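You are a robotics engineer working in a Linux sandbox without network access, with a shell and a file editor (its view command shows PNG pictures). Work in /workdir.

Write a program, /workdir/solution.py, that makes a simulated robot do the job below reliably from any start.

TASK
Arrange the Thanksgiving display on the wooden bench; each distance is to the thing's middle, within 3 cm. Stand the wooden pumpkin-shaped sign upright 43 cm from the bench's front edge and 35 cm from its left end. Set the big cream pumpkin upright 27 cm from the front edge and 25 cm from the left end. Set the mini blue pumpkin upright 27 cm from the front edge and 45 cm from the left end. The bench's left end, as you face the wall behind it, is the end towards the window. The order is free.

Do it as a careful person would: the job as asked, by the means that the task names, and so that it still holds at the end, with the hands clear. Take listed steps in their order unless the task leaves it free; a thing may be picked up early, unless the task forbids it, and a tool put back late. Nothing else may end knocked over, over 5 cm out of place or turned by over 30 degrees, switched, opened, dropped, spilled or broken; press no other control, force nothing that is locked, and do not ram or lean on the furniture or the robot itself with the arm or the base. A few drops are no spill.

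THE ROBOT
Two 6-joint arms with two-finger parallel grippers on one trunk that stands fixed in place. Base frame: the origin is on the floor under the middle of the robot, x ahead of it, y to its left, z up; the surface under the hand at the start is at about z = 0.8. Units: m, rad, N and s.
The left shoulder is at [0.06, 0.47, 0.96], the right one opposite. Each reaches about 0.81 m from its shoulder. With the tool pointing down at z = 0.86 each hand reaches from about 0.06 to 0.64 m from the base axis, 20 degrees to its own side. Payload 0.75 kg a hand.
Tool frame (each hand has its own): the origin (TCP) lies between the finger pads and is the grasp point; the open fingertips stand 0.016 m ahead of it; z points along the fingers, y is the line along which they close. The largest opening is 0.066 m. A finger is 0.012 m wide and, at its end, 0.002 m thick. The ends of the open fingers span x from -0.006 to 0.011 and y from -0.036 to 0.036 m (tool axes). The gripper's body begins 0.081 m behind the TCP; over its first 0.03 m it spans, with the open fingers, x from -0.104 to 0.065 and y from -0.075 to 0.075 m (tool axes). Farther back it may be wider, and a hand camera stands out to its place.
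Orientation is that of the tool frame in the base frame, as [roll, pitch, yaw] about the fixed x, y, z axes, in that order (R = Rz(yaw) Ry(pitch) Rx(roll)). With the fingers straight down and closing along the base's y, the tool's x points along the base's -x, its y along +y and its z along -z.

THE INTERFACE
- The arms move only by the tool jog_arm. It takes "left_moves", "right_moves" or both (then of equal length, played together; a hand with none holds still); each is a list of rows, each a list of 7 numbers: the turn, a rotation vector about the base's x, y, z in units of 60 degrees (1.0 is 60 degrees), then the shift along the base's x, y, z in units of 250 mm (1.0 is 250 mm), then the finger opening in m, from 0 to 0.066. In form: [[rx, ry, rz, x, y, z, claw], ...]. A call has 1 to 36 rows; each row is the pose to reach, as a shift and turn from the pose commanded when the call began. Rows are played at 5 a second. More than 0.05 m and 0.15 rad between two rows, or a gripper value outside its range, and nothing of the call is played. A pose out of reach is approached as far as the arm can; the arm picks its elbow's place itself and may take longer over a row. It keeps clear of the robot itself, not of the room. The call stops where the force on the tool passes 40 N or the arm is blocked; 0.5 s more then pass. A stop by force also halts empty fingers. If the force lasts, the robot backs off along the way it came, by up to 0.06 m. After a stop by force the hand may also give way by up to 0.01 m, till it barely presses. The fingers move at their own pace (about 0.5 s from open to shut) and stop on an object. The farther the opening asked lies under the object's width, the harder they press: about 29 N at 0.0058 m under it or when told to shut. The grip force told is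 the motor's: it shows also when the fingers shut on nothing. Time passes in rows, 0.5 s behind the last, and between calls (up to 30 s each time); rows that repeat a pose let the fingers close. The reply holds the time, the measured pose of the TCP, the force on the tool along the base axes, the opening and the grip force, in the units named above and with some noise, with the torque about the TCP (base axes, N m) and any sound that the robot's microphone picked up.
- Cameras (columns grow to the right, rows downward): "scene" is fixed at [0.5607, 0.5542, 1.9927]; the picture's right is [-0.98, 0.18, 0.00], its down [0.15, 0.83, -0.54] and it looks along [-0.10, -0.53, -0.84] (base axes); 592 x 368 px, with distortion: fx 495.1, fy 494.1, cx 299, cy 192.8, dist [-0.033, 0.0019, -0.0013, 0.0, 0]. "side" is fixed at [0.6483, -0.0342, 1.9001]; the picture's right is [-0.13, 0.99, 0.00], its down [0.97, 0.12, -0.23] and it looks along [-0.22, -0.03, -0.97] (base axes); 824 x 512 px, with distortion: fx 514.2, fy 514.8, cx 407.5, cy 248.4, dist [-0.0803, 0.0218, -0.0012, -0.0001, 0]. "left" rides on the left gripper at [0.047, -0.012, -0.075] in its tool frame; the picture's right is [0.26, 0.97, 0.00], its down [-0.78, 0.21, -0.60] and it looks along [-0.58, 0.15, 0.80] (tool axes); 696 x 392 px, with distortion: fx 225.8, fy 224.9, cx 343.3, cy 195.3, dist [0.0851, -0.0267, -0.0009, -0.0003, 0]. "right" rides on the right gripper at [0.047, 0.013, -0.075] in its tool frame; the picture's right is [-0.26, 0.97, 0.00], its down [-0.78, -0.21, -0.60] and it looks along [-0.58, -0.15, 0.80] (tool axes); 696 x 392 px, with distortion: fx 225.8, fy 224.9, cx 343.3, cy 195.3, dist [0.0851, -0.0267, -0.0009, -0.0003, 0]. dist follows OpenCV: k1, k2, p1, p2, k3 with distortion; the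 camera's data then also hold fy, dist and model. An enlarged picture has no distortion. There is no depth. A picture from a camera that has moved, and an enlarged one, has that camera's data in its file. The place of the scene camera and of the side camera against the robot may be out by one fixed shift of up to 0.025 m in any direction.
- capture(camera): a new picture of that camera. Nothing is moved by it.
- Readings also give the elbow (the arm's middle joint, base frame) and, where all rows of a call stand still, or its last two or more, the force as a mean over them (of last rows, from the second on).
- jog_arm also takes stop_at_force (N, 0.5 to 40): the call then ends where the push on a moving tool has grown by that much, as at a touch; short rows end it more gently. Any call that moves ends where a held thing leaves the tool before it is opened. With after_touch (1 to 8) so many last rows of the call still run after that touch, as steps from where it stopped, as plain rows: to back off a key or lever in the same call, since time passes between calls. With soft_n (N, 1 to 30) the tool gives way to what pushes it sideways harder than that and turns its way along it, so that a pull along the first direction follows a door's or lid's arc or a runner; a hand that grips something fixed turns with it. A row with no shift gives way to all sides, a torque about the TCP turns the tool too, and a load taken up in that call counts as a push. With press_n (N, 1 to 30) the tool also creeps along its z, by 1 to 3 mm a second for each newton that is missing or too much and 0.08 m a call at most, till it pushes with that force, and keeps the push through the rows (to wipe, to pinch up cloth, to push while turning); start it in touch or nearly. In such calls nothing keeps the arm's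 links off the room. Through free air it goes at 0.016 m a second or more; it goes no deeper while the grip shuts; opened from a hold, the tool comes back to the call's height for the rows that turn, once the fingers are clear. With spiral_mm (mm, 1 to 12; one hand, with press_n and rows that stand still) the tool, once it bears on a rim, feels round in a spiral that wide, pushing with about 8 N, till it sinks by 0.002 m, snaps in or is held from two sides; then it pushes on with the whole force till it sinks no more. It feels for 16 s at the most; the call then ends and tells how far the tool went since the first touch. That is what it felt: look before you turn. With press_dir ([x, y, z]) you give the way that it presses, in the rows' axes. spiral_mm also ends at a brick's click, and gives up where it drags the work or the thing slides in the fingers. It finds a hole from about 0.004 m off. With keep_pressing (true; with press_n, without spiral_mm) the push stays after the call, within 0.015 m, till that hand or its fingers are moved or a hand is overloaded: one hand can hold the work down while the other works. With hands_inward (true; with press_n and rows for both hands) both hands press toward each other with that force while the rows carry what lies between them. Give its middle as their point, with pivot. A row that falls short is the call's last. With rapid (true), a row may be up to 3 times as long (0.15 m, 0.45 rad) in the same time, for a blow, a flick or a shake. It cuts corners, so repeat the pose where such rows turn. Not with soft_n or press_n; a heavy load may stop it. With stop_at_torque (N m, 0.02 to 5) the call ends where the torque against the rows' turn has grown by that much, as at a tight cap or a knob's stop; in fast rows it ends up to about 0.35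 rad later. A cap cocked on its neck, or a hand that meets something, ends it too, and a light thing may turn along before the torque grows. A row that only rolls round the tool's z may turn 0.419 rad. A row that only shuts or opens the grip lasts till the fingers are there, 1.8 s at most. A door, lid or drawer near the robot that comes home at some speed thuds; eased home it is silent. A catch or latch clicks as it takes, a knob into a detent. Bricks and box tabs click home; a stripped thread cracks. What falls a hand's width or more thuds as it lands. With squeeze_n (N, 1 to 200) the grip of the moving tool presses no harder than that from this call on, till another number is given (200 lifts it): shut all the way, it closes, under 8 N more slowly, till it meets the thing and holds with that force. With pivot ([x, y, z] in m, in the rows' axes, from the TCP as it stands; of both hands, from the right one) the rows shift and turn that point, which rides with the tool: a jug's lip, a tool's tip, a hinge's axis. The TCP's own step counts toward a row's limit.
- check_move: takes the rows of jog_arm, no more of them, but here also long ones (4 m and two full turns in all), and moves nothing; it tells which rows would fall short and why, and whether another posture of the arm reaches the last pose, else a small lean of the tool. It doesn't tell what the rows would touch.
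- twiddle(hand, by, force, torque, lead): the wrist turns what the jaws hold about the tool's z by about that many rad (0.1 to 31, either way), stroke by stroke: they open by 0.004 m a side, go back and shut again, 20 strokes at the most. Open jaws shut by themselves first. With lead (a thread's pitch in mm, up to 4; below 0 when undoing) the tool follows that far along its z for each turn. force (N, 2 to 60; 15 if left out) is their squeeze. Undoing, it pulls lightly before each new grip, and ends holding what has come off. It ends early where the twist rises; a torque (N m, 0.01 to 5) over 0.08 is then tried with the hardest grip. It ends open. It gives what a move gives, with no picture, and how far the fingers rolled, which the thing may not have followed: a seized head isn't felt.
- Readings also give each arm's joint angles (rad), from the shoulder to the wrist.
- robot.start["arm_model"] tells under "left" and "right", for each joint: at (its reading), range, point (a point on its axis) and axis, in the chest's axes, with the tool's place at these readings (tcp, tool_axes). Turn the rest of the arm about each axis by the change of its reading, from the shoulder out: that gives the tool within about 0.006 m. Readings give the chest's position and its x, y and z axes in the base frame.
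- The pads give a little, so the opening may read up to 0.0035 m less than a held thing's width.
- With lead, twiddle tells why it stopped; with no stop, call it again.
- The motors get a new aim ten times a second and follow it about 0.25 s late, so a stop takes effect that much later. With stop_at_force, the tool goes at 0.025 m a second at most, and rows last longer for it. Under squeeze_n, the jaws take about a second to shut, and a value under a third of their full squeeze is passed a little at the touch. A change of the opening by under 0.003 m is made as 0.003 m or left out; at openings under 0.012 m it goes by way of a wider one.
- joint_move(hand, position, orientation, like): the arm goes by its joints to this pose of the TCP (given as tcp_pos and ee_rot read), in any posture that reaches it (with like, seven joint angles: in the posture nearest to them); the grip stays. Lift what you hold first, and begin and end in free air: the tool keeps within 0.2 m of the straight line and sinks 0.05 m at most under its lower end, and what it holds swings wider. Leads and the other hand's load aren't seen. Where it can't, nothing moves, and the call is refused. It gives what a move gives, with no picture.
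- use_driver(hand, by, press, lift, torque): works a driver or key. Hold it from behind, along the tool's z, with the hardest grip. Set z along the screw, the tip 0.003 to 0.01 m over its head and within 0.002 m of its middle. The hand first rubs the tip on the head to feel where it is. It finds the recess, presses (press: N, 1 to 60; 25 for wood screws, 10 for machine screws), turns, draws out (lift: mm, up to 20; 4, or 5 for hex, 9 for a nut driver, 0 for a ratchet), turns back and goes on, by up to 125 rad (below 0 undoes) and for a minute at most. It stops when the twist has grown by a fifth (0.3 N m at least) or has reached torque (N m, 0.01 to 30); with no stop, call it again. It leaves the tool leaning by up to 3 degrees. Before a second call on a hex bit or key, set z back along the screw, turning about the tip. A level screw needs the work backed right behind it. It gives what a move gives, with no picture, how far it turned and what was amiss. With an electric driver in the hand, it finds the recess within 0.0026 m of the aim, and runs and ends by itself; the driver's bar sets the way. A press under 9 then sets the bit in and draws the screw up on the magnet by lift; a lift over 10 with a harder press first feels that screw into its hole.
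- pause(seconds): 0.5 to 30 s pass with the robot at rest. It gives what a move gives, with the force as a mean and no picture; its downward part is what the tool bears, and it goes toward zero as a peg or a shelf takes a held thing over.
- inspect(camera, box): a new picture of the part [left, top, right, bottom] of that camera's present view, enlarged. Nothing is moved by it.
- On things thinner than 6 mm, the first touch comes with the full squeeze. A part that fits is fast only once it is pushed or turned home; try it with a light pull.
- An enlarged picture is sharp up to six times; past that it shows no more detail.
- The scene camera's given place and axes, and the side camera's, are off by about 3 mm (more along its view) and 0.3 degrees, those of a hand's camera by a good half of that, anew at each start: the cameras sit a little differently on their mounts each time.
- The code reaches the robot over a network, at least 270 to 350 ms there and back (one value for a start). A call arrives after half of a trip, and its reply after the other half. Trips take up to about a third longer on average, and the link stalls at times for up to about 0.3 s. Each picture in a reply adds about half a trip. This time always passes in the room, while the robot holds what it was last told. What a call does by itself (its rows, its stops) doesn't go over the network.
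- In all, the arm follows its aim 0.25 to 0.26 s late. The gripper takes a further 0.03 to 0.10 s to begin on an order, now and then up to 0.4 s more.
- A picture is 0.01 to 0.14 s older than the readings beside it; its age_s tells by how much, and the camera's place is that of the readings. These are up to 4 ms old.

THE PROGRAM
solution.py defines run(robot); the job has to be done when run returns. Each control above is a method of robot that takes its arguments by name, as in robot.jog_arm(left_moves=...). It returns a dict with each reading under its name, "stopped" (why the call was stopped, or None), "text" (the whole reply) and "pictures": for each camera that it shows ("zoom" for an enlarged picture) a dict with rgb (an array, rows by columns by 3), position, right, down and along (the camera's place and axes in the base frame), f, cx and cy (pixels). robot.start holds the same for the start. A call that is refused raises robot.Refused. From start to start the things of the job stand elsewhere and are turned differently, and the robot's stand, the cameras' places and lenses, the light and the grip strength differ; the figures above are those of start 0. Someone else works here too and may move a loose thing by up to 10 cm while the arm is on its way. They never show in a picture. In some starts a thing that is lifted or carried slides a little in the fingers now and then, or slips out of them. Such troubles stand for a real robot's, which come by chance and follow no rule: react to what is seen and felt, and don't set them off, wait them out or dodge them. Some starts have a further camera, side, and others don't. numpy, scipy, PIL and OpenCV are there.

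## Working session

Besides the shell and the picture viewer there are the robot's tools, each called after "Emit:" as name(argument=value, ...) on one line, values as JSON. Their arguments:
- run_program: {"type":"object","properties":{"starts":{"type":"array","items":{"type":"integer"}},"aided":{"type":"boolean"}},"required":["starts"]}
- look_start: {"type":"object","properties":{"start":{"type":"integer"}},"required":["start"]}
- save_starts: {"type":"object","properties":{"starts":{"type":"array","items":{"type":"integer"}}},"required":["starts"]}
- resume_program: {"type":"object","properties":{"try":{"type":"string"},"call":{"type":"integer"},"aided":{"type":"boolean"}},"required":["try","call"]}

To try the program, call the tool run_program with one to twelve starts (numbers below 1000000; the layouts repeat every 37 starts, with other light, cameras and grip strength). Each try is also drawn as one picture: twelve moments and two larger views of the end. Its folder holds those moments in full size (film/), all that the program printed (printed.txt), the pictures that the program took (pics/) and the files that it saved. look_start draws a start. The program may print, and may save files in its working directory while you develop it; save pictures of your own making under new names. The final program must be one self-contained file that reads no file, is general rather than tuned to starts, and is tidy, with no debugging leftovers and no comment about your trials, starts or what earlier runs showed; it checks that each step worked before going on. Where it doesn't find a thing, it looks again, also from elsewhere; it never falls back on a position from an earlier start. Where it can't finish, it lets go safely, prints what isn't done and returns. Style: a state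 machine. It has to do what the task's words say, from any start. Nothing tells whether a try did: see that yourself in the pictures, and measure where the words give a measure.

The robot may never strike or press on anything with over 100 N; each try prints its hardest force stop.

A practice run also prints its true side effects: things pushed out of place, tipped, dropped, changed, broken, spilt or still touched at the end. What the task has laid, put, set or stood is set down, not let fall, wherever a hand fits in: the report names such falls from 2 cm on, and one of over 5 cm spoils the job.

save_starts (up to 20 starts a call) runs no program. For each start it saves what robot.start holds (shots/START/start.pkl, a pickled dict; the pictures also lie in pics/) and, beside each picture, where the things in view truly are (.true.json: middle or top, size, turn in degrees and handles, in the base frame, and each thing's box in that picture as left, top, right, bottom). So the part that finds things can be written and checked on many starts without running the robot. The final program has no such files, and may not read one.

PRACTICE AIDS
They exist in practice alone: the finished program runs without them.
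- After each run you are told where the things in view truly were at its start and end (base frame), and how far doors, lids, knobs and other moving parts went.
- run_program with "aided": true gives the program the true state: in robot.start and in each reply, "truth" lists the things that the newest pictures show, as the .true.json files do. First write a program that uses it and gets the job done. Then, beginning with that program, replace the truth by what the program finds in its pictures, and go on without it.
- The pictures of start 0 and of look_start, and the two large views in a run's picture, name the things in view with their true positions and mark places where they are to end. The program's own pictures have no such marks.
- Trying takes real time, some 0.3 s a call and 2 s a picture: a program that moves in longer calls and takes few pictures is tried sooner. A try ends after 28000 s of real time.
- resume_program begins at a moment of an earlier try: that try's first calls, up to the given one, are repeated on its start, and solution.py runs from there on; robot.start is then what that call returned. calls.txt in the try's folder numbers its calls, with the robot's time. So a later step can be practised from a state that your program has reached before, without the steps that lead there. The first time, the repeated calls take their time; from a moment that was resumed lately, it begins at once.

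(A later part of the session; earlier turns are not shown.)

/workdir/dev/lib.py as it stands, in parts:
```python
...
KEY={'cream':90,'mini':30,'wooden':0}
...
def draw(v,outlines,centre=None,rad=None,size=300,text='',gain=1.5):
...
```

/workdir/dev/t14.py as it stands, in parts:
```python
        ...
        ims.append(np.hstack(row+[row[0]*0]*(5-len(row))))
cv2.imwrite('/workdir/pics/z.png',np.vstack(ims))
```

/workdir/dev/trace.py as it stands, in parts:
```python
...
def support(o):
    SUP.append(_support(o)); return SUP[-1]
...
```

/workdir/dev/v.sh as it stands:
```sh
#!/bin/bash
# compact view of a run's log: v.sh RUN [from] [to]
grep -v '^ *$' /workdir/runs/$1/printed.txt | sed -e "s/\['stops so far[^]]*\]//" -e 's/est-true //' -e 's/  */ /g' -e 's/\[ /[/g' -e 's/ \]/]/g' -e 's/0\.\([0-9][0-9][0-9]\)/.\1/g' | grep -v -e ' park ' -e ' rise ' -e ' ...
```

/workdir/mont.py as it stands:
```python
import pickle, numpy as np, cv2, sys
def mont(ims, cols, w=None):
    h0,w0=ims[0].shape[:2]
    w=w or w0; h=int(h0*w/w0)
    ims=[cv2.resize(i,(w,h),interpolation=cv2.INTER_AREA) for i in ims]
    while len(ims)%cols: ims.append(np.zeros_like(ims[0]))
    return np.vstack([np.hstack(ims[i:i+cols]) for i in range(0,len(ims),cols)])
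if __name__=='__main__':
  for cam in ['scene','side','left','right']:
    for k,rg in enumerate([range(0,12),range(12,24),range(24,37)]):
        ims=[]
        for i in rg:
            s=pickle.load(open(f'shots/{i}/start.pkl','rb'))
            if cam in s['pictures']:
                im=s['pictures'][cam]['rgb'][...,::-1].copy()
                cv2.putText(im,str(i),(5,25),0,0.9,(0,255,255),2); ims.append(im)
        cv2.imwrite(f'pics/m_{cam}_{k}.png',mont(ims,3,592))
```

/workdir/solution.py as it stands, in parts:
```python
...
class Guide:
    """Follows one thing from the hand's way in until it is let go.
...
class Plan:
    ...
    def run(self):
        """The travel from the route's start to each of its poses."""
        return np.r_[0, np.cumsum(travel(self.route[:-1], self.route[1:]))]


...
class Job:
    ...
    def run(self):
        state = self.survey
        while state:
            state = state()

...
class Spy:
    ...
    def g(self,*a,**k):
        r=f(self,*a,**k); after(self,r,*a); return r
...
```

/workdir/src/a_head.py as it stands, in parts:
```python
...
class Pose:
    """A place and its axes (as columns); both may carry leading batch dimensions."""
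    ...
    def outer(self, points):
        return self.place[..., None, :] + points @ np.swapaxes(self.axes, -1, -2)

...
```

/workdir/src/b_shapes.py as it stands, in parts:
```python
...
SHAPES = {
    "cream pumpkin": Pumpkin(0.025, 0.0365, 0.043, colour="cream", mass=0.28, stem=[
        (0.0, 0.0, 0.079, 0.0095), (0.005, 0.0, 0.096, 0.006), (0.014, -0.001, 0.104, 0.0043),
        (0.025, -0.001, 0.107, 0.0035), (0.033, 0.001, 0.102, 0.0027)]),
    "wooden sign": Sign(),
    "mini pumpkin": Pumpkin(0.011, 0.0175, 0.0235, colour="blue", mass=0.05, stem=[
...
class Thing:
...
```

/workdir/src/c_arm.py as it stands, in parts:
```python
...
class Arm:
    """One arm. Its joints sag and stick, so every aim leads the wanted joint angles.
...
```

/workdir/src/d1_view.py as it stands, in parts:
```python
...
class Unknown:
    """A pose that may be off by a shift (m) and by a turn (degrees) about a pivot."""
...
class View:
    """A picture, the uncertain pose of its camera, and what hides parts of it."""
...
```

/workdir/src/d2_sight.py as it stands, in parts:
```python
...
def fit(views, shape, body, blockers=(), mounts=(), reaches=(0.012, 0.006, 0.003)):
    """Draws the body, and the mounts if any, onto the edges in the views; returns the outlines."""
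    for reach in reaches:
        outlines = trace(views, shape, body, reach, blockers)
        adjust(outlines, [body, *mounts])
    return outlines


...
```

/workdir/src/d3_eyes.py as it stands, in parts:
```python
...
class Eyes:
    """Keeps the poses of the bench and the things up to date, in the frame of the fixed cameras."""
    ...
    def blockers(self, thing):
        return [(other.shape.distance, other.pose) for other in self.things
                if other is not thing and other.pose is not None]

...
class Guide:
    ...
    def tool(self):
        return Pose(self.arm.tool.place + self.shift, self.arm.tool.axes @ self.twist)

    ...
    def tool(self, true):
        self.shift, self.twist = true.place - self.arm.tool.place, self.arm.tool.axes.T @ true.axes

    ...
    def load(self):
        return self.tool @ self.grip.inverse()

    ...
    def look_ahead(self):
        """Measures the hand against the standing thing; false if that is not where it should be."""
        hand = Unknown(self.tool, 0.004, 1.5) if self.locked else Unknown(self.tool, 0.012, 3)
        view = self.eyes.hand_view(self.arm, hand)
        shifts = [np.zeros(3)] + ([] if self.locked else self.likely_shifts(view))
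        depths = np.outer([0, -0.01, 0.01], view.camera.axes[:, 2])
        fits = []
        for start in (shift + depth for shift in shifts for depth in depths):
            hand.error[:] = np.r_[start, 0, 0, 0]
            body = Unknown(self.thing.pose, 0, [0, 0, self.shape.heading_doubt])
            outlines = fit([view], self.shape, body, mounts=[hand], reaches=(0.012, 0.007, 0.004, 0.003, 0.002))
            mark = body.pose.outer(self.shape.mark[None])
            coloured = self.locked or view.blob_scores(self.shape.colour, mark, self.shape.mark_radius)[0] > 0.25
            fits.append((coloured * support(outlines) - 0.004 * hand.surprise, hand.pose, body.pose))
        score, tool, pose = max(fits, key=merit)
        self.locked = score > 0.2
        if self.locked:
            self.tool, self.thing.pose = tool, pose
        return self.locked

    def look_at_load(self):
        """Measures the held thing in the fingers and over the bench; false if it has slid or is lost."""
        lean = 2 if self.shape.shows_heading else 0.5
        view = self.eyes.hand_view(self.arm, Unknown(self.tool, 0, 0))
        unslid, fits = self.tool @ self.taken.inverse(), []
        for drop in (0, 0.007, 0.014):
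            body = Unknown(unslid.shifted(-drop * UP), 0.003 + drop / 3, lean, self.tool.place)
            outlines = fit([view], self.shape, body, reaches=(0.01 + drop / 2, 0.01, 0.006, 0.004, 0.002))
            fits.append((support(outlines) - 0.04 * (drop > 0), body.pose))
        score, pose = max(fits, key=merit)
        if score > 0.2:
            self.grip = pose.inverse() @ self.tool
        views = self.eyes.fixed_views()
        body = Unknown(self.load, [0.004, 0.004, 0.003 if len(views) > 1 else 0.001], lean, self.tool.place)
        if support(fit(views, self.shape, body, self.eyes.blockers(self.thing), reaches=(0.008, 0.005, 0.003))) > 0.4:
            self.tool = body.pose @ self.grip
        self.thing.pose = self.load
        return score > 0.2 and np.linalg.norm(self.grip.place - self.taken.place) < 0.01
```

```bash
cd /workdir; dev/v.sh 024_start3110 | sed -n '/PLAN wooden sign left/,/PLAN mini/p' | grep -v -e ahead -e approach -e align | sed -e 's/stopped in row \([0-9]*\).*reading/STOP\1/' | cut -c1-130 | head -50; for d in runs/01[5-9]* runs/02*; do python3 dev/sum.py $(basename $d) 2>/dev/null| grep -E 'wooden (left|right)' | grep -E 'SLIP|INSECURE|slid ([6-9]|[1-9][0-9])' | sed "s|^|$(basename $d)|" | cut -c1-190; done
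```

```text
PLAN wooden sign left final=True pitch 20 az -26>-26 rel -40 D .548 to [0.62 .027] yaw 14
149 255s take L [.547 0. 1.02] w56.3 F2 Fz-1 
150 258s take L [.548 .001 1.021] w22.4 F3 Fz-0 
151 261s lift L [.548 .002 1.026] w22.2 F14 Fz-6 [wooden [.568 -.013 .926] y14 t1]
 load 0.44 0.49 E [3 -7 0] [-3.4 -0.4 1.3] [-6 -3 0] yaw -1 z 4/4 tilt 2/1 grip [-11 1 222] slid 2 
155 265s carry L [.547 .001 1.027] w22.2 F13 Fz-12 
158 pic side [wooden [.569 -.013 .928] y14 t2]
 load 0.46 0.50 E [4 -9 0] [-3.2 -1.1 1.4] [-6 -4 -1] yaw 0 z 5/6 tilt 1/2 grip [-9 0 222] slid 2 
159 268s carry L [.546 .003 1.021] w22.2 F11 Fz-3 STOP4s [wooden [.567 -.011 .922] y14
 load 0.46 0.47 E [4 -10 0] [-3.4 -1.5 1.3] [-5 -5 0] yaw -0 z 0/0 tilt 1/2 grip [-9 0 222] slid 1 
163 272s carry L [.549 .003 1.03] w22.2 F26 Fz-12 [wooden [0.57 -.013 .929] y14 t1]
 load 0.46 0.53 E [3 -9 -1] [-2.9 -1.1 1.4] [-6 -3 -1] yaw 0 z 7/8 tilt 1/1 grip [-10 0 222] slid 2 
167 275s carry L [0.55 .005 1.026] w22.2 F8 Fz-3 STOP3s [wooden [.569 -0.01 .926] y14 
 load 0.41 0.49 E [4 -9 -1] [-2.7 -1.2 1.4] [-6 -3 -1] yaw 0 z 2/3 tilt 2/2 grip [-9 0 223] slid 2 
171 279s carry L [.546 .001 1.029] w22.2 F17 Fz-15 [wooden [.567 -.015 .929] y14 t1]
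 load 0.48 0.52 E [4 -10 1] [-3.2 -1.8 1.4] [-6 -5 -1] yaw 0 z 7/8 tilt 0/1 grip [-7 1 222] slid 4 
175 284s carry L [.579 .024 1.043] w22.2 F13 Fz-13 [wooden [.599 .006 .942] y14 t1]
 load 0.44 0.54 E [3 -9 -1] [-2.9 -1. 1.4] [-6 -3 0] yaw -0 z 21/21 tilt 1/1 grip [-10 0 221] slid 1 
179 288s carry L [.608 .035 1.053] w22.2 F14 Fz-4 [wooden [.631 .017 .952] y14 t1]
 load 0.64 0.52 E [0 -5 -2] [-1.8 0.4 1.9] [-5 -4 -2] yaw 0 z 28/30 tilt 1/1 grip [-14 6 223] slid 8 
183 292s carry L [.602 .033 1.032] w22.2 F13 Fz-5 [wooden [.625 .016 .932] y14 t1]
 load 0.46 0.50 E [3 -8 -2] [-2.7 -1. 1.2] [-6 -3 -2] yaw -0 z 8/10 tilt 1/1 grip [-10 1 222] slid 2 
187 296s set_down L [.602 .034 1.026] w22.2 F16 Fz-7 [wooden [.626 .016 .926] y14 t1]
188 299s set_down L [.603 .035 1.023] w22.2 F16 Fz-5 [wooden [.627 .016 .924] y14 t1]
189 301s set_down L [.602 .033 1.023] w22.2 F4 Fz-4 
 load 0.44 0.50 E [3 -9 -2] [-2.8 -0.7 1.] [-6 -3 -2] yaw 0 z -0/2 tilt 2/1 grip [-9 0 222] slid 2 
193 304s set_down L [.603 .033 1.023] w22.2 F14 Fz-1 
194 309s release L [.602 .033 1.022] w55.7 F6 Fz-1 [wooden [.628 .011 .922] y14 t1]
195 313s withdraw L [.522 .063 1.068] w55.7 F8 Fz-2 
 study mini pumpkin 0.77 [-6 -4 0] yaw 141 z -0/0 tilt 0/0
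PLAN mini pumpkin right final=True pitch 63 az 0>-5 rel 0 D .505 to [.462 -.084] yaw -5
017_start2    wooden right RELAY 38 az 21>46 rel 21 D 0.533 yaw 25 w22 F30  z 0..17 dz -3..151 tilt 2/1 sup 0.46 0.29 slid 66 n24  LEVEL FORCE INSECURE
017_start2    wooden left fin 20 az -23>-28 rel -40 D 0.543 yaw 12 w22 F37  z 0..14 dz -2..128 tilt 2/2 sup 0.24 0.14 slid 59 n24  LEVEL MOVED FORCE INSECURE
017_start35    wooden right RELAY 26 az 31>31 rel 31 D 0.563 yaw 0 w18 F34  z 1..16 dz -3..121 tilt 3/0 sup 0.38 0.24 slid 60 n23  LEVEL FORCE INSECURE
017_start5    wooden right fin 26 az -42>18 rel -42 D 0.558 yaw 60 w21 F16  z 10..16 dz -2..0 tilt 5/3 sup 0.25 0.50 slid 3 n7  INSECURE
020_start9    wooden right fin 32 az 20>40 rel 20 D 0.561 yaw 20 w22 F25  z 15..19 dz -7..-1 tilt 2/1 sup 0.46 0.57 slid 7 n7 
022_start3010    wooden right RELAY 44 az 8>8 rel 8 D 0.474 yaw 0 w22 F12  z 11..16 dz -3..0 tilt 3/1 sup 0.31 0.53 slid 10 n9 
022_start3010    wooden left fin 20 az -40>-25 rel -40 D 0.552 yaw 16 w0 F16   SLIP
022_start3022    wooden left fin 20 az -31>-36 rel -51 D 0.562 yaw 16 w22 F26  z 4..32 dz -6..-2 tilt 6/1 sup 0.51 0.54 slid 9 n8  FORCE
024_start3100    wooden left fin 26 az -43>-28 rel -42 D 0.562 yaw 14 w15 F19  z 8..10 dz -6..-1 tilt 7/7 sup 0.36 0.44 slid 23 n3  MOVED UNSEEN INSECURE SEARCH
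024_start3103    wooden left fin 32 az -33>-18 rel -33 D 0.528 yaw 14 w22 F16  z 10..15 dz 0..1 tilt 1/1 sup 0.43 0.51 slid 6 n6 
024_start3105    wooden right RELAY 44 az 24>24 rel 24 D 0.496 yaw -0 w0 F11   SLIP
024_start3106    wooden right RELAY 26 az 31>61 rel 31 D 0.560 yaw 30 w22 F32  z 1..19 dz -2..0 tilt 2/0 sup 0.41 0.62 slid 7 n18  FORCE
024_start3106    wooden left fin 20 az -26>-26 rel -51 D 0.545 yaw 26 w22 F22  z 4..23 dz -2..0 tilt 5/1 sup 0.47 0.54 slid 11 n8  LEVEL FORCE INSECURE
024_start3107    wooden right RELAY 38 az 35>50 rel 35 D 0.518 yaw 15 w22 F19  z 8..17 dz -3..0 tilt 4/2 sup 0.44 0.59 slid 6 n8 
024_start3110    wooden left fin 20 az -26>-26 rel -40 D 0.548 yaw 14 w22 F26  z 0..30 dz -2..0 tilt 2/1 sup 0.41 0.47 slid 8 n10  FORCE
```

```bash
cd /workdir; for r in $(grep -l 'held thing left' runs/01[2-9]*/printed.txt runs/02*/printed.txt); do r=$(basename $(dirname $r)); echo "== $r"; dev/v.sh $r 1 2000 | grep -v -e ahead -e ' load' -e align | grep -B2 -A3 'held thing left' | sed -e 's/stopped in row \([0-9]*\).*held thing left[^[]*/SLIP\1 /' | cut -c1-150; done 2>&1 | head -150
```

```text
== 013_start3
11 27s R [.265 -.063 .993] w44.1 F6 Fz-4 
19 40s take R [.262 -.063 .909] w11.5 F11 Fz7 
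20 42s lift R [.262 -.064 .923] w0.0 F10 Fz4 SLIP6 [cream [.263 -.064 .856] y-131 t0]
23 57s lift R [.261 -.065 .922] w44.1 F1 Fz-0 
24 61s lift R [.263 -.061 1.019] w44.1 F9 Fz3 
25 64s lift R [.237 -.112 1.101] w44.1 F7 Fz4 
--
110 273s take R [.267 -.075 .911] w11.9 F8 Fz1 
111 275s lift R [.267 -.076 .923] w11.9 F11 Fz-2 [cream [.257 -.068 .868] y-129 t0]
112 278s lift R [.296 -.074 .931] w0.0 F6 Fz1 SLIP7 [cream [.292 -.071 .856] y-129 t0
115 292s lift R [.297 -.075 .931] w44.1 F5 Fz1 
116 297s lift R [.326 -.097 1.02] w44.1 F16 Fz6 
117 300s lift R [.297 -.125 1.102] w44.1 F8 Fz-5 
== 013_start9
20 28s L [.311 .058 1.096] w44.0 F8 Fz-6 
21 31s L [.331 0.01 0.99] w44.0 F3 Fz-0 
29 43s take L [0.37 -.001 .907] w12.9 F1 Fz-1 SLIP4 [cream [.362 .003 .856] y-103 t0]
30 45s lift L [.368 .001 .912] w11.8 F10 Fz-5 [cream [0.36 .006 .862] y-103 t1]
31 48s lift L [.399 -.001 .931] w11.8 F3 Fz-2 [cream [.392 .002 0.88] y-103 t1]
32 51s lift L [0.36 .018 0.92] w11.8 F8 Fz-8 [cream [.352 .022 .869] y-103 t1]
--
125 281s take L [.368 .002 .905] w11.8 F13 Fz-0 
126 283s lift L [.367 .003 .913] w11.8 F8 Fz-6 [cream [.363 .007 .864] y-101 t0]
127 286s lift L [.399 .002 0.93] w0.0 F4 Fz1 SLIP8 [cream [0.4 .002 .856] y-93 t0]
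130 301s lift L [.399 .002 .929] w44.0 F6 Fz-1 
131 305s lift L [.332 .013 .992] w44.0 F5 Fz-2 
132 308s lift L [.332 .012 1.098] w44.0 F2 Fz-1 
== 014_start7
103 187s lift L [.328 .012 .907] w12.2 F5 Fz-5 [cream [.336 .008 .857] y25 t0]
107 190s lift L [.328 .009 .917] w12.2 F19 Fz-4 [cream [.337 .004 .868] y25 t1]
111 197s carry L [.388 .043 .927] w0.0 F1 Fz1 SLIP11 [cream [.368 .028 .856] y27 t0]
112 200s release L [.388 .043 .927] w44.0 F1 Fz0 
113 204s withdraw L [.367 .081 1.012] w44.0 F2 Fz-2 
 look True c [0 -9 0] yaw -3 | w [0 -10 0] yaw 0 | m [1 -10 0] yaw -168
== 014_start8
107 198s lift R [.436 -.172 1.022] w21.5 F8 Fz-8 [wooden [.443 -.185 .926] y-1 t2]
111 202s lift R [.442 -.168 1.031] w21.5 F14 Fz-5 [wooden [.447 -.178 .935] y-1 t1]
115 206s carry R [.461 -0.13 1.044] w0.0 F6 Fz2 SLIP6 [wooden [.444 -.179 .922] y-2 t
116 210s release R [.461 -.131 1.043] w55.4 F4 Fz-2 
117 214s withdraw R [.395 -.135 1.112] w55.4 F7 Fz2 
 look True c [1 7 0] yaw 3 | w [2 8 0] yaw -1 | m [1 9 0] yaw 178
--
138 254s take R [.438 -0.17 1.017] w21.5 F1 Fz1 [wooden [.444 -0.18 .922] y-4 t0]
139 256s lift R [.437 -0.17 1.021] w21.5 F6 Fz-6 [wooden [.442 -.184 .927] y-4 t2]
143 260s lift R [.441 -.167 1.046] w0.0 F1 Fz-0 SLIP7 [wooden [.436 -.183 .922] y-7 t
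144 263s release R [.441 -.167 1.046] w56.0 F5 Fz-2 
145 268s withdraw R [.374 -.167 1.114] w56.0 F3 Fz0 
 look True c [0 7 0] yaw 3 | w [2 8 0] yaw 0 | m [1 9 0] yaw 178
--
218 393s take L [.418 -.082 1.026] w21.7 F7 Fz-0 [wooden [.419 -.101 .922] y-9 t1]
219 396s lift L [.418 -.083 1.031] w21.5 F6 Fz-1 [wooden [.414 -.104 .927] y-8 t3]
223 400s lift L [.415 -.086 1.046] w0.0 F3 Fz1 SLIP7 [wooden [0.4 -.093 .925] y-7 t5]
224 403s release L [.414 -.087 1.046] w56.3 F2 Fz-1 [wooden [.399 -.104 .922] y-7 t0]
225 407s withdraw L [.354 -.036 1.095] w56.3 F7 Fz2 [wooden [.398 -.108 .922] y-8 t1]
 look True c [1 6 0] yaw 3 | w [2 8 0] yaw 0 | m [1 9 0] yaw 178
== 014_start9
35 62s lift L [.371 -.004 0.92] w11.8 F13 Fz-2 [cream [.363 0. 0.87] y-103 t0]
39 68s carry L [.417 .038 .917] w11.8 F8 Fz-8 [cream [.409 .043 .868] y-108 t0]
43 74s carry L [.473 0.06 .929] w0.0 F6 Fz-2 SLIP10 [cream [.457 .062 .856] y-112 t0]
44 78s release L [.473 0.06 .929] w44.0 F5 Fz-2 
45 82s withdraw L [.433 .081 1.012] w44.0 F7 Fz0 
 study wooden sign 0.66 [-6 -3 0] yaw -0 z -0/0 tilt 0/1
== 016_start0
17 39s approach L [0.29 -.029 1.097] w44.0 F8 Fz3 
20 44s approach L [.311 -.074 .979] w44.0 F6 Fz1 
30 59s take L [.333 -.116 .905] w0.0 F3 Fz-0 SLIP7 [cream [.339 -.128 .856] y-142 t0]
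31 62s release L [.333 -.116 .905] w44.0 F3 Fz1 
32 67s withdraw L [.299 -0.07 0.98] w44.0 F7 Fz-4 
 study cream pumpkin 0.37 [1 6 0] yaw 2 z -0/0 tilt 0/0
== 016_start35
37 78s approach L [.287 0.03 .985] w44.0 F1 Fz-0 
47 92s take L [.322 .049 .905] w11.0 F1 Fz-0 [cream [.321 .036 .856] y-69 t0]
48 94s lift L [.321 0.05 .911] w0.6 F8 Fz-2 SLIP4 [cream [.324 .037 .856] y-69 t0]
49 97s release L [.321 .049 .911] w43.7 F8 Fz-1 
50 101s withdraw L [.283 .028 .996] w43.7 F1 Fz-0 
 study cream pumpkin 0.39 [1 9 0] yaw -2 z -0/0 tilt 0/0
== 017_start35
31 58s lift L [.346 .134 .919] w11.5 F6 Fz-4 [cream [.345 0.12 .869] y-69 t1]
35 63s carry L [.387 .133 .918] w11.5 F10 Fz-4 [cream [.387 .118 .869] y-75 t2]
39 68s carry L [.427 .133 .923] w0.0 F7 Fz-1 SLIP8 [cream [.415 .119 .856] y-80 t0]
40 69s set_down L [.426 .134 .925] w0.0 F11 Fz-7 
41 73s release L [.427 .134 .927] w44.0 F4 Fz-4 
42 77s withdraw L [.386 .121 1.019] w44.0 F13 Fz4 
== 017_start7
31 60s lift R [0.37 -.181 .918] w19.0 F7 Fz-2 [cream [0.37 -.181 0.87] y27 t0]
35 66s carry R [.355 -.127 .914] w19.0 F6 Fz-4 [cream [.355 -.127 .866] y25 t0]
39 71s carry R [.346 -.085 .923] w0.0 F2 Fz-1 SLIP7 [cream [.353 -0.09 .857] y37 t2]
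40 72s set_down R [.344 -.087 .923] w0.0 F11 Fz-7 [cream [.352 -.092 .856] y37 t0]
41 76s release R [.345 -.087 .925] w44.0 F9 Fz-5 
42 80s withdraw R [.359 -0.13 1.015] w44.0 F11 Fz-6 
--
64 126s take L [.339 -.086 .906] w12.0 F4 Fz0 [cream [.355 -0.09 .856] y37 t0]
65 128s lift L [0.34 -.087 .914] w12.0 F15 Fz-4 [cream [.355 -.091 .864] y37 t0]
69 134s carry L [.367 -.044 .928] w0.0 F7 Fz-3 SLIP10 [cream [.375 -.051 .856] y40 t0]
70 135s set_down L [.366 -.043 0.93] w0.0 F12 Fz-8 
71 138s release L [.366 -.044 .933] w44.0 F6 Fz-5 
72 142s withdraw L [.329 -.005 1.018] w44.0 F14 Fz4 
== 020_start0
21 48s approach L [.307 -.074 .976] w44.0 F6 Fz1 
31 63s take L [.334 -.117 .906] w11.0 F8 Fz3 [cream [.336 -.125 .856] y-138 t0]
32 66s lift L [.332 -.116 .919] w0.5 F5 Fz2 SLIP7 
33 67s set_down L [.332 -.115 .923] w0.5 F12 Fz-6 
34 70s release L [.332 -.115 .924] w44.0 F9 Fz3 
35 75s withdraw L [.299 -.073 1.011] w44.0 F3 Fz-2 
== 020_start35
17 37s approach L [.314 .114 1.095] w44.0 F6 Fz2 
20 42s approach L [.312 .113 .985] w44.0 F5 Fz0 
30 57s take L [.345 .131 .905] w0.5 F3 Fz-1 SLIP9 [cream [.349 .119 .856] y-69 t0]
31 60s release L [.344 .131 .905] w44.0 F3 Fz-0 
32 64s withdraw L [.307 0.11 1.] w44.0 F8 Fz2 
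 study cream pumpkin 0.41 [1 9 0] yaw -2 z -0/0 tilt 0/0
--
62 136s approach L [0.3 .216 .991] w44.0 F4 Fz-2 
72 151s take L [0.32 .226 .905] w11.0 F12 Fz2 [cream [.321 .213 .856] y-69 t0]
73 152s lift L [0.32 .226 .915] w0.3 F2 Fz-1 SLIP3 [cream [.323 .213 .856] y-69 t0]
74 154s set_down L [.319 .228 .915] w0.3 F9 Fz-6 
75 157s release L [.319 .227 .916] w43.5 F5 Fz-5 
76 161s withdraw L [0.29 .214 1.013] w43.5 F5 Fz-3 
== 022_start3010
149 286s approach L [0.37 -.048 1.054] w56.2 F3 Fz-2 
158 300s take L [.448 -.099 1.027] w22.2 F2 Fz0 [wooden [.452 -.114 .923] y-4 t1]
159 302s lift L [.444 -.099 1.057] w0.0 F9 Fz-2 SLIP7 [wooden [.447 -.119 .922] y-3 t2
160 303s set_down L [.444 -.099 1.065] w0.0 F15 Fz-7 [wooden [.447 -.117 .922] y-3 t1]
161 306s release L [.445 -.099 1.067] w55.8 F12 Fz-6 
162 310s withdraw L [.375 -.053 1.116] w55.8 F12 Fz2 
== 022_start3019
27 55s lift L [.373 .021 0.91] w19.0 F6 Fz-3 [cream [.373 .024 .868] y-175 t0]
30 59s carry L [.405 .051 .913] w11.7 F13 Fz-3 [cream [.405 .057 .865] y-173 t5]
33 63s carry L [.437 .078 .922] w0.0 F1 Fz-1 SLIP9 [cream [.422 0.06 .856] y-169 t0]
34 65s set_down L [.435 .079 .923] w0.0 F9 Fz-7 
35 68s release L [.435 .078 .925] w44.0 F5 Fz-5 
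36 72s withdraw L [.431 0.12 1.019] w44.0 F9 Fz2 
== 024_start3105
142 276s approach R [.508 -.312 1.09] w55.8 F5 Fz2 
152 291s take R [.565 -.296 1.018] w22.1 F1 Fz-1 
153 294s lift R [.563 -.297 1.047] w0.0 F3 Fz-1 SLIP8 [wooden [.569 -.315 .921] y-1 t
154 295s set_down R [.563 -.297 1.052] w0.0 F11 Fz-7 [wooden [.569 -.311 .922] y-1 t1]
155 299s release R [.563 -.297 1.052] w56.0 F4 Fz1 
156 303s withdraw R [.499 -.311 1.129] w56.0 F9 Fz6 
== 024_start3106
26 61s approach L [.311 .112 .986] w43.9 F5 Fz-4 
36 76s take L [.346 .132 .905] w10.7 F6 Fz2 
37 77s lift L [.346 .131 .905] w0.0 F3 Fz-3 SLIP1 [cream [.349 .119 .856] y-69 t0]
38 78s set_down L [.345 .133 .905] w0.0 F9 Fz-7 
39 82s release L [.345 .132 .907] w43.9 F9 Fz-1 
40 86s withdraw L [.306 .111 .999] w43.9 F10 Fz2 
== 024_start3107
38 79s take L [.376 0. .913] w11.9 F5 Fz-0 
39 81s lift L [.376 .001 .925] w11.9 F13 Fz-3 [cream [.378 .008 .869] y-126 t0]
```

```bash
cd /workdir; cat > dev/slides.py <<'E'
import sys,glob,pickle,numpy as np
from scipy.spatial.transform import Rotation as R
np.set_printoptions(precision=0,suppress=True,linewidth=200)
Z={'cream':.856,'mini':.830,'wooden':.922}; n={k:[0,0] for k in Z}
for d in sorted(sum([glob.glob(f'/workdir/runs/{p}*') for p in sys.argv[1:]],[])):
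    try: s,J=pickle.load(open(d+'/jogs.pkl','rb'))
    except Exception: continue
    prev=None; cnt=0
    for j in J:
        if not j['thing']: continue
        k=j['thing'].split()[0]
        if j['tag'] not in('take','lift','carry','level') or k not in j['truth']: prev=None; continue
        r=j['r']; h=j['side']; t=j['truth'][k]; dz=(t['centre'][2]-r[h+'_tcp_pos'][2])*1e3; w=r[h+'_grip_width']*1e3
        if j['tag']=='lift': n[k][0]+=1; cnt+=1; leg=0
        if j['tag']=='carry': n[k][1]+=1; leg+=1
        if prev and j['tag']!='take' and (dz-prev[0]<(-5.5 if j['tag']=='lift' else -3.5)):
            print(d.split('/')[-1],'lay',int(d.split('start')[1])%37,k,h,'lift#',cnt,j['tag'],leg,f"slid {prev[0]-dz:.0f} h {prev[2]:.0f}>{(t['centre'][2]-Z[k])*1e3:.0f} w {prev[1]:.1f}>{w:.1f} tilt {t['tilt']} force {prev[3]}>{r[h+'_finger_force']}",(r['stopped'] or '')[:17])
        prev=(dz,w,(t['centre'][2]-Z[k])*1e3,r[h+'_finger_force'])
print(n)
E
python3 dev/slides.py 014 015 016 017 018 019 02
```

```text
016_start15 lay 15 cream right lift# 2 carry 1 slid 14 h 14>2 w 11.2>11.6 tilt 4 force 33.2>32.9 
016_start35 lay 35 cream left lift# 1 lift 0 slid 6 h 0>0 w 11.0>0.6 tilt 0 force 21.8>0.0 stopped in row 4 
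017_start35 lay 35 cream left lift# 1 carry 2 slid 17 h 13>0 w 11.5>0.0 tilt 0 force 22.1>17.1 stopped in row 8 
017_start5 lay 5 cream right lift# 1 carry 1 slid 7 h 15>5 w 11.8>8.9 tilt 11 force 32.7>33.1 
017_start7 lay 7 cream right lift# 1 carry 2 slid 18 h 10>1 w 19.0>0.0 tilt 2 force 18.4>16.7 stopped in row 7 
017_start7 lay 7 cream left lift# 2 carry 1 slid 23 h 8>0 w 12.0>0.0 tilt 0 force 20.9>16.7 stopped in row 10
017_start7 lay 7 wooden right lift# 4 carry 3 slid 5 h 12>10 w 22.1>21.8 tilt 5 force 20.7>19.2 
020_start0 lay 0 cream left lift# 1 lift 0 slid 13 h 0>0 w 11.0>0.5 tilt 0 force 29.0>0.1 stopped in row 7 
020_start35 lay 35 cream left lift# 1 lift 0 slid 10 h 0>0 w 11.0>0.3 tilt 0 force 21.5>0.0 stopped in row 3 
022_start3010 lay 13 wooden right lift# 3 carry 4 slid 5 h 13>11 w 21.8>21.8 tilt 2 force 33.2>33.0 
022_start3010 lay 13 wooden right lift# 3 carry 6 slid 4 h 15>11 w 21.8>21.8 tilt 3 force 33.5>33.6 
022_start3010 lay 13 wooden left lift# 4 lift 0 slid 32 h 1>0 w 22.2>0.0 tilt 2 force 31.9>26.2 stopped in row 7 
022_start3019 lay 22 cream left lift# 1 carry 1 slid 6 h 12>9 w 19.0>11.7 tilt 5 force 32.5>33.2 
022_start3019 lay 22 cream left lift# 1 carry 2 slid 18 h 9>0 w 11.7>0.0 tilt 0 force 33.2>25.3 stopped in row 9 
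024_start3100 lay 29 wooden left lift# 3 carry 1 slid 15 h 10>8 w 22.4>15.4 tilt 7 force 25.1>25.4 
024_start3105 lay 34 wooden right lift# 3 lift 0 slid 30 h 0>-1 w 22.1>0.0 tilt 4 force 30.1>23.2 stopped in row 8 
024_start3107 lay 36 cream left lift# 1 carry 1 slid 24 h 13>0 w 11.9>0.0 tilt 0 force 27.2>22.0 stopped in row 7 
024_start3107 lay 36 wooden right lift# 3 carry 3 slid 7 h 16>7 w 22.3>22.0 tilt 4 force 27.5>26.9 
024_start3109 lay 1 wooden right lift# 2 carry 4 slid 4 h 11>14 w 22.0>21.8 tilt 2 force 24.8>24.4 
{'cream': [67, 215], 'mini': [64, 202], 'wooden': [95, 481]}
```

```bash
cd /workdir; cp solution.py keep/trace024.py; cp -r src keep/src_024; cat dev/replay.py; ls runs/024_start3100 | head -20; ls runs/024_start3100/pics | head -5; du -sh runs/024_start3100/*
```

```text
from lib import *
# replays the logged hand views through Guide.look_ahead
class FakeLink:
    def picture(s,cam): return s.pic
def replay(run,only=None,verbose=True):
    L=pickle.load(open(f'/workdir/runs/{run}/log.pkl','rb'))
    link=FakeLink(); link.reading=L[0]['last']; arms={h:Arm(link,h) for h in ('left','right')}
    eyes=Eyes.__new__(Eyes); eyes.link=link; eyes.arms=list(arms.values()); eyes.wood={}
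    prev=-9; out=[]
    for e in L:
        if e['cam'] not in eyes.wood: eyes.wood[e['cam']]=mkview(e['pic'],e['cam'],e['last']).wood
        if e['cam'] in arms and e['tag'] in('align','take'):
            k=e['thing'].split()[0]
            if only and k not in only: continue
            link.reading=e['last']; link.pic=e['pic']; arm=arms[e['cam']]
            if e['n']-prev>4:
                th=Thing(e['thing'],SHAPES[e['thing']],truth_pose(e['truth'][k])); y0=th.pose.yaw; g=Guide(eyes,arm,th,None); line=f"\n{run[4:]} {e['n']} {k[0]}{e['cam'][0]}"
                print(line,end='')
            prev=e['n']; ok=g.look_ahead()
            rv=np.degrees(Rotation.from_matrix(g.tool.axes@arm.tool.axes.T).as_rotvec())
            print(f" | {'' if ok else 'FAIL'}{max(SUP):.2f} {np.round(g.shift*1e3).astype(int)}{np.round(rv).astype(int)} {np.degrees(wrap(th.pose.yaw-y0)):.0f}".replace('[ ','[').replace('  ',' ').replace('  ',' '),end=''); SUP.clear()
import lib
_s=support; SUP=[]
def sup(o): SUP.append(_s(o)); return SUP[-1]
lib.support=sup
if __name__=='__main__':
    for r in sys.argv[2:]: replay(r,sys.argv[1].split(','))
    print()
calls.txt
film
film.png
jogs.pkl
log.pkl
pics
printed.txt
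solution.py
000_left.json
000_left.png
000_right.json
000_right.png
000_scene.json
12K	runs/024_start3100/calls.txt
3.6M	runs/024_start3100/film
1.4M	runs/024_start3100/film.png
640K	runs/024_start3100/jogs.pkl
264M	runs/024_start3100/log.pkl
127M	runs/024_start3100/pics
36K	runs/024_start3100/printed.txt
72K	runs/024_start3100/solution.py
```

```bash
cd /workdir; cat > dev/holds.py <<'E'
# replays aided runs with their own code, and saves the state at the start of every hold:  holds.py PREFIX...
import sys,glob,pickle,os,io,contextlib,numpy as np
class Out(Exception): pass
class Fake:
    class Refused(Exception): pass
    def __init__(s,d):
        s.start,J=pickle.load(open(d+'/jogs.pkl','rb')); s.J={j['n']:j for j in J}
        s.L={l['n']:l for l in pickle.load(open(d+'/log.pkl','rb'))}; s.n=0
        import json,cv2
        s.start['pictures']={}
        for f in glob.glob(d+'/pics/000_*.json'):
            c=f.split('000_')[-1][:-5]
            if '.' in c: continue
            p=json.load(open(f)); p=p.get('camera_data',p); p['rgb']=cv2.imread(f[:-4]+'png')[...,::-1].copy(); s.start['pictures'][c]=p
    def jog_arm(s,**k):
        s.n+=1
        if s.n not in s.J: raise Out
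        return s.J[s.n]['r']
    def capture(s,camera):
        s.n+=1
        if s.n not in s.L or s.L[s.n]['cam']!=camera: raise Out
        return {'pictures':{camera:s.L[s.n]['pic']}}
    def inspect(s,camera,box):
        s.n+=1
        if s.n not in s.L: raise Out
        return {'pictures':{'zoom':s.L[s.n]['pic']}}
P=lambda p:(p.place.copy(),p.axes.copy())
for d in sorted(sum([glob.glob(f'/workdir/runs/{p}*') for p in sys.argv[1:]],[])):
    if os.path.exists(d+'/holds.pkl'): continue
    src=open(d+'/solution.py').read(); no_side='NO_SIDE=True' in src
    import types; M=types.ModuleType('m'); sys.modules['m']=M; exec(src.split('# ---- development tracing')[0],M.__dict__)
    R=Fake(d)
    if no_side: R.start['pictures'].pop('side')
    holds=[]; old=M.Guide.look_at_load
    def new(g):
        if not hasattr(g,'rec'):
            g.rec=dict(name=g.thing.name,side=g.arm.side,shift=g.shift.copy(),twist=g.twist.copy(),grip=P(g.grip),wood=dict(g.eyes.wood),pose=P(g.thing.pose),
               mounts={c:(P(m.prior),m.error.copy()) for c,m in g.eyes.mounts.items()},things={t.name:P(t.pose) for t in g.eyes.things if t.pose},looks=[],bench=P(g.eyes.bench)); holds.append(g.rec)
        n=R.n; r=old(g); g.rec['looks'].append(dict(entries=[R.L[i] for i in range(n+1,R.n+1)],load=P(g.load),ok=r)); return r
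    M.Guide.look_at_load=new
    try: M.run(R); end='full'
    except Out: end='diverged'
    import cv2
    for h in holds:
        for l in h['looks']:
            for e in l['entries']: e['pic']={**e['pic'],'rgb':cv2.imencode('.png',e['pic']['rgb'])[1]}
    pickle.dump(holds,open(d+'/holds.pkl','wb')); print(d,end,R.n,[(h['name'][0],len(h['looks'])) for h in holds],flush=True)
E
cat runs/024_start3100/pics/000_scene.json | head -c 600; echo; (timeout 560 python3 dev/holds.py 024_start3100 024_start3106 024_start3107 024_start3110 024_start3105 024_start3109 &  timeout 560 python3 dev/holds.py 023 022_start3010 022_start3019; wait) 2>&1 | tail -30
```

```text
{"position": [0.7871, 0.3355, 1.5327], "right": [-0.7178, 0.6963, 0.0], "down": [0.4994, 0.5149, -0.6968], "along": [-0.4851, -0.5001, -0.7173], "f": 495.1, "cx": 299.0, "cy": 192.8, "fy": 494.1, "dist": [-0.033, 0.0019, -0.0013, 0.0, 0], "model": "radial", "age_s": 0.021}
/workdir/runs/022_start3010 full 254 [('c', 9), ('c', 3), ('w', 9), ('w', 8), ('m', 6)]
/workdir/runs/022_start3019 full 219 [('c', 2), ('c', 6), ('w', 7), ('w', 7), ('m', 5)]
/workdir/runs/023_start3004 full 212 [('c', 5), ('c', 6), ('w', 11), ('m', 8)]
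/workdir/runs/023_start3007 full 206 [('c', 7), ('w', 5), ('w', 9), ('m', 6)]
Not done: the cream pumpkin stands 3 cm from its place.
Not done: the wooden sign stands 21 cm from its place.
/workdir/runs/024_start3100 full 489 [('c', 7), ('w', 5), ('w', 3), ('m', 9)]
/workdir/runs/023_start3010 full 239 [('c', 8), ('w', 7), ('w', 9), ('m', 7)]
/workdir/runs/023_start3013 full 206 [('c', 7), ('w', 6), ('w', 7), ('m', 6)]
/workdir/runs/023_start3016 full 149 [('c', 6), ('w', 6), ('m', 5)]
/workdir/runs/024_start3105 full 341 [('c', 5), ('c', 7), ('w', 8), ('w', 10), ('m', 7)]
/workdir/runs/023_start3019 full 201 [('c', 5), ('w', 7), ('w', 9), ('m', 5)]
/workdir/runs/024_start3106 full 295 [('c', 6), ('w', 18), ('w', 8), ('m', 4)]
/workdir/runs/024_start3107 full 265 [('c', 1), ('c', 6), ('w', 8), ('w', 6), ('m', 7)]
/workdir/runs/024_start3109 full 239 [('c', 7), ('w', 8), ('w', 6), ('m', 7)]
/workdir/runs/024_start3110 full 240 [('c', 5), ('w', 9), ('w', 10), ('m', 4)]
```

```bash
cd /workdir; cat > dev/t16.py <<'E'
from lib import *
# replays holds through Guide.look_at_load:  t16.py KEY v|q PREFIX...
class L2:
    def picture(s,cam): p=s.pics[cam]; return {**p,'rgb':cv2.imdecode(p['rgb'],1)}
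def replay(h,no_side=False):
    link=L2(); link.reading=h['looks'][0]['entries'][0]['last']; arms={s:Arm(link,s) for s in('left','right')}
    eyes=Eyes.__new__(Eyes); eyes.link=link; eyes.arms=list(arms.values()); eyes.wood=dict(h['wood']); eyes.mounts={}
    for c,(p,e) in h['mounts'].items():
        if no_side and c=='side': continue
        eyes.mounts[c]=Unknown(Pose(*p),.012,.3); eyes.mounts[c].error[:]=e
    eyes.things=[Thing(n,SHAPES[n],Pose(*p)) for n,p in h['things'].items()]; th=[t for t in eyes.things if t.name==h['name']][0]
    g=Guide(eyes,arms[h['side']],th,Pose(*h['grip'])); g.shift,g.twist=h['shift'],h['twist']
    for l in h['looks']:
        E=l['entries']; link.reading=E[0]['last']; link.pics={e['cam']:e['pic'] for e in E}
        ok=g.look_at_load()
        if not l['ok']: g.taken=g.grip
        yield g,ok,E[-1]['truth'][h['name'].split()[0]],Pose(*l['load']),E[0]['n']
if __name__=='__main__':
  key=sys.argv[1]; C={'wooden':[0,-.013,.122],'cream':[0,0,.056],'mini':[0,0,.03]}[key]; Z=.8+C[2]; A=[]; t0=time.time()
  for d in sorted(sum([glob.glob(f'/workdir/runs/{p}*/holds.pkl') for p in sys.argv[3:]],[])):
    for h in pickle.load(open(d,'rb')):
        if not h['name'].startswith(key): continue
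        first=None; line=''
        for g,ok,t,old,n in replay(h):
            e=[(p.outer(np.array([C]))[0]-t['centre'])*1e3 for p in(g.load,old)]
            if first is None: first=e[1]*[1,1,0]
            A.append([len(h['mounts'])]+[v for p,x in zip((g.load,old),e) for v in(np.linalg.norm((x-first)[:2]),x[2],np.degrees(p.tilt)-t['tilt'])])
            line+=f" {np.degrees(g.load.tilt):.0f}({np.degrees(old.tilt):.0f})/{t['tilt']}{'' if ok else '!'}"
        if sys.argv[2]=='v': print(d.split('/')[-2],h['side'][0],line)
  A=np.array(A); np.set_printoptions(precision=2)
  for k in (1,2):
    B=A[A[:,0]==k,1:]
    if len(B): print(k,len(B),'rms new xy,z,tilt | old',np.sqrt((B**2).mean(0)),'max',np.abs(B).max(0))
  print(f'{(time.time()-t0)/len(A):.2f}s')
E
python3 - <<'E'
def sub(f,a,b):
    s=open(f).read(); assert s.count(a)==1,(f,a,s.count(a)); open(f,'w').write(s.replace(a,b))
sub('/workdir/src/d3_eyes.py','''        body = Unknown(self.load, [0.004, 0.004, 0.003 if len(views) > 1 else 0.001], lean, self.tool.place)
        if support(fit(views, self.shape, body, self.eyes.blockers(self.thing), reaches=(0.008, 0.005, 0.003))) > 0.4:
            self.tool = body.pose @ self.grip
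''','''        fits = []
        for swing in (0, -0.07, 0.07, -0.14, 0.14) if self.shape.shows_heading else (0,):
            body = Unknown(self.load, [0.004, 0.004, 0.003 if len(views) > 1 else 0.001], 2 * lean, self.tool.place)
            body.error[3:] = swing * self.load.axes[:, 0]
            outlines = fit(views, self.shape, body, self.eyes.blockers(self.thing), reaches=(0.008, 0.005, 0.003))
            fits.append((support(outlines) - 0.2 * abs(swing), body.pose))
        seen, pose = max(fits, key=merit)
        if seen > 0.4:
            self.tool = pose @ self.grip
''')
E
cd dev; python3 t16.py wooden v 02
```

```text
022_start3010 r  0(0)/1 0(0)/1 0(0)/1 1(1)/0 3(2)/3 1(0)/1 3(2)/3 1(0)/1 1(1)/1
022_start3010 l  3(3)/2 1(1)/3 2(1)/1 4(0)/1 4(1)/1 5(1)/1 5(0)/2 5(1)/1
022_start3019 r  2(1)/1 0(0)/1 0(0)/1 0(0)/1 0(0)/0 2(0)/1 3(1)/1
022_start3019 l  2(2)/2 1(0)/1 1(1)/1 2(2)/0 1(1)/2 2(0)/1 1(0)/1
023_start3004 r  1(1)/1 0(0)/1 0(0)/1 1(1)/1 0(0)/1 0(1)/2 1(1)/2 1(1)/2 1(0)/2 1(1)/2 1(1)/3
023_start3007 r  1(1)/1 1(1)/1 1(1)/1 0(0)/0 1(0)/0
023_start3007 l  3(3)/5 1(1)/3 1(1)/3 0(0)/3 4(3)/3 2(1)/1 1(1)/1 1(1)/0 1(1)/0
023_start3010 r  1(1)/1 1(0)/2 0(0)/1 1(0)/2 0(0)/1 0(0)/1 1(0)/1
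023_start3010 l  4(3)/3 3(3)/3 2(1)/2 1(0)/2 2(0)/2 2(1)/2 1(0)/1 2(0)/2 4(3)/1
023_start3013 r  1(1)/2 0(1)/1 0(0)/0 1(0)/1 1(1)/1 0(1)/0
023_start3013 l  4(4)/5 1(1)/2 1(0)/1 1(1)/2 1(1)/1 1(0)/2 1(1)/1
023_start3016 r  1(1)/1 0(1)/1 0(0)/0 0(0)/1 1(1)/1 1(1)/0
023_start3019 r  1(1)/0 0(0)/1 0(0)/0 0(0)/1 0(0)/0 0(0)/0 0(1)/1
023_start3019 l  3(2)/2 2(2)/4 3(2)/3 2(1)/2 3(0)/2 3(1)/2 4(1)/2 3(0)/1 3(1)/1
024_start3100 r  1(1)/1 0(0)/1 1(1)/1 1(1)/0 0(0)/0
024_start3100 l  1(1)/1 4(2)/7! 5(4)/7
024_start3105 r  2(2)/3 1(1)/2 1(0)/1 0(0)/1 0(0)/1 0(0)/1 0(0)/1 3(1)/1
024_start3105 l  4(3)/4 2(2)/1 1(1)/0 0(0)/0 1(0)/0 0(0)/0 1(1)/1 1(0)/1 1(1)/1 2(2)/0
024_start3106 r  1(1)/1 1(1)/1 1(1)/1 1(1)/2 0(0)/2 1(1)/2 1(1)/2 2(2)/2 0(1)/2 1(1)/1 1(1)/2 2(3)/2 2(2)/1 1(0)/1 1(1)/1 1(1)/1 0(0)/0 1(1)/0
024_start3106 l  4(5)/5 3(3)/4 5(5)/4 3(3)/3 1(1)/0 1(1)/0! 1(1)/1 0(1)/1
024_start3107 r  0(0)/1 0(0)/1 0(0)/0 4(3)/4 1(1)/1 1(0)/1 1(0)/1 1(1)/2
024_start3107 l  2(2)/1 0(0)/1 1(1)/1 0(0)/1 1(1)/0 2(0)/0
024_start3109 r  2(2)/1 1(0)/0 1(1)/1 0(0)/1 1(1)/2 2(1)/2 1(0)/1 0(1)/0
024_start3109 l  1(1)/2 0(0)/1 0(0)/1 1(1)/2 1(0)/1 2(1)/1
024_start3110 r  3(2)/3 1(1)/1 0(0)/1 0(0)/1 0(0)/1 1(0)/2 1(1)/1 1(0)/2 1(1)/2
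024_start3110 l  4(2)/1 4(1)/2 4(1)/2 1(1)/1 2(2)/2 0(0)/1 0(1)/1 1(1)/1 1(1)/1 1(2)/1
1 107 rms new xy,z,tilt | old [3.73 1.77 1.23 3.66 1.79 1.04] max [12.05  4.75  4.16 12.79  4.81  2.88]
2 99 rms new xy,z,tilt | old [1.69 1.54 0.93 1.45 1.61 0.93] max [4.64 5.5  3.4  3.61 5.79 4.71]
0.15s
```

```bash
cd /workdir/dev; cat > t17.py <<'E'
from t16 import *
import lib
# draws the fits of one hold: t17.py RUN hold looks...
h=pickle.load(open(f'/workdir/runs/{sys.argv[1]}/holds.pkl','rb'))[int(sys.argv[2])]
F=[]; _f=lib.fit
def fit2(views,*a,**k):
    r=_f(views,*a,**k); F.append((views,r)); return r
lib.fit=fit2
_V=View.__init__
def vi(s,p,m): _V(s,p,m); s.rgb=p['rgb']
View.__init__=vi
rows=[]
for i,(g,ok,t,old,n) in enumerate(replay(h)):
    if str(i) in sys.argv[3:]:
        for vs,o in F:
            p=o[0].body.pose; print(i,len(vs),f'{support(o):.2f}',np.degrees(p.axes[2,:2]),(p.outer(np.array([[0,-.013,.122]]))[0]-t['centre'])*1e3)
        print(t); row=[]
        for k in (0,1):
            c=[f for f in F if (f[0][0].size[0]==696)==(k==0)]; vs,o=max(c,key=lambda f:support(f[1]))
            for v in vs: row.append(draw(v,o,g.load.outer(np.array([[0,0,.12 if k else .2]]))[0],.18 if k else .07,size=500,gain=2))
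        rows.append(np.hstack(row))
    F.clear()
cv2.imwrite('/workdir/pics/z.png',np.vstack(rows))
E
python3 t17.py 024_start3100 2 0 1
```

```text
0 1 0.45 [-2.6 -0.6] [-1.2  3.1  0. ]
0 1 0.43 [-2.7 -0.8] [-1.   2.4 -0.1]
0 1 0.45 [-1.9 -0.1] [-1.2  5.2 -0.6]
0 2 0.65 [-0.9 -0.5] [ 2.4  1.6 -0.7]
0 2 0.65 [-0.9 -0.5] [ 2.4  1.6 -0.6]
0 2 0.60 [-2.2  0.7] [ 3.7  2.  -0.8]
0 2 0.65 [-0.9 -0.5] [ 2.4  1.6 -0.7]
0 2 0.40 [-1.7  3.4] [ 2.7  9.8 -2.1]
{'name': 'wooden pumpkin sign', 'centre': [0.447, -0.066, 0.932], 'size': [0.28, 0.066, 0.244], 'yaw': -1.0, 'tilt': 1, 'foot_top_z': [0.807, 1.058]}
1 1 0.27 [2.1 0.4] [23.4 -0.1 15.5]
1 1 0.29 [3.  0.8] [24.   5.7  0.2]
1 1 0.33 [2.3 0.2] [15.   9.2 -2.8]
1 2 0.52 [-3. -2.] [ 3.5  5.  -3.4]
1 2 0.43 [-2.5 -2. ] [ 5.5  2.5 -5.2]
1 2 0.25 [0.9 0.3] [13.   7.9 -5.6]
1 2 0.50 [-3. -3.] [ 4.7  1.6 -3.8]
1 2 0.24 [-1.3  3.8] [ 9.1 17.3 -6.6]
{'name': 'wooden pumpkin sign', 'centre': [0.471, -0.043, 0.93], 'size': [0.28, 0.066, 0.244], 'yaw': 2.0, 'tilt': 7, 'foot_top_z': [0.796, 1.065]}
```

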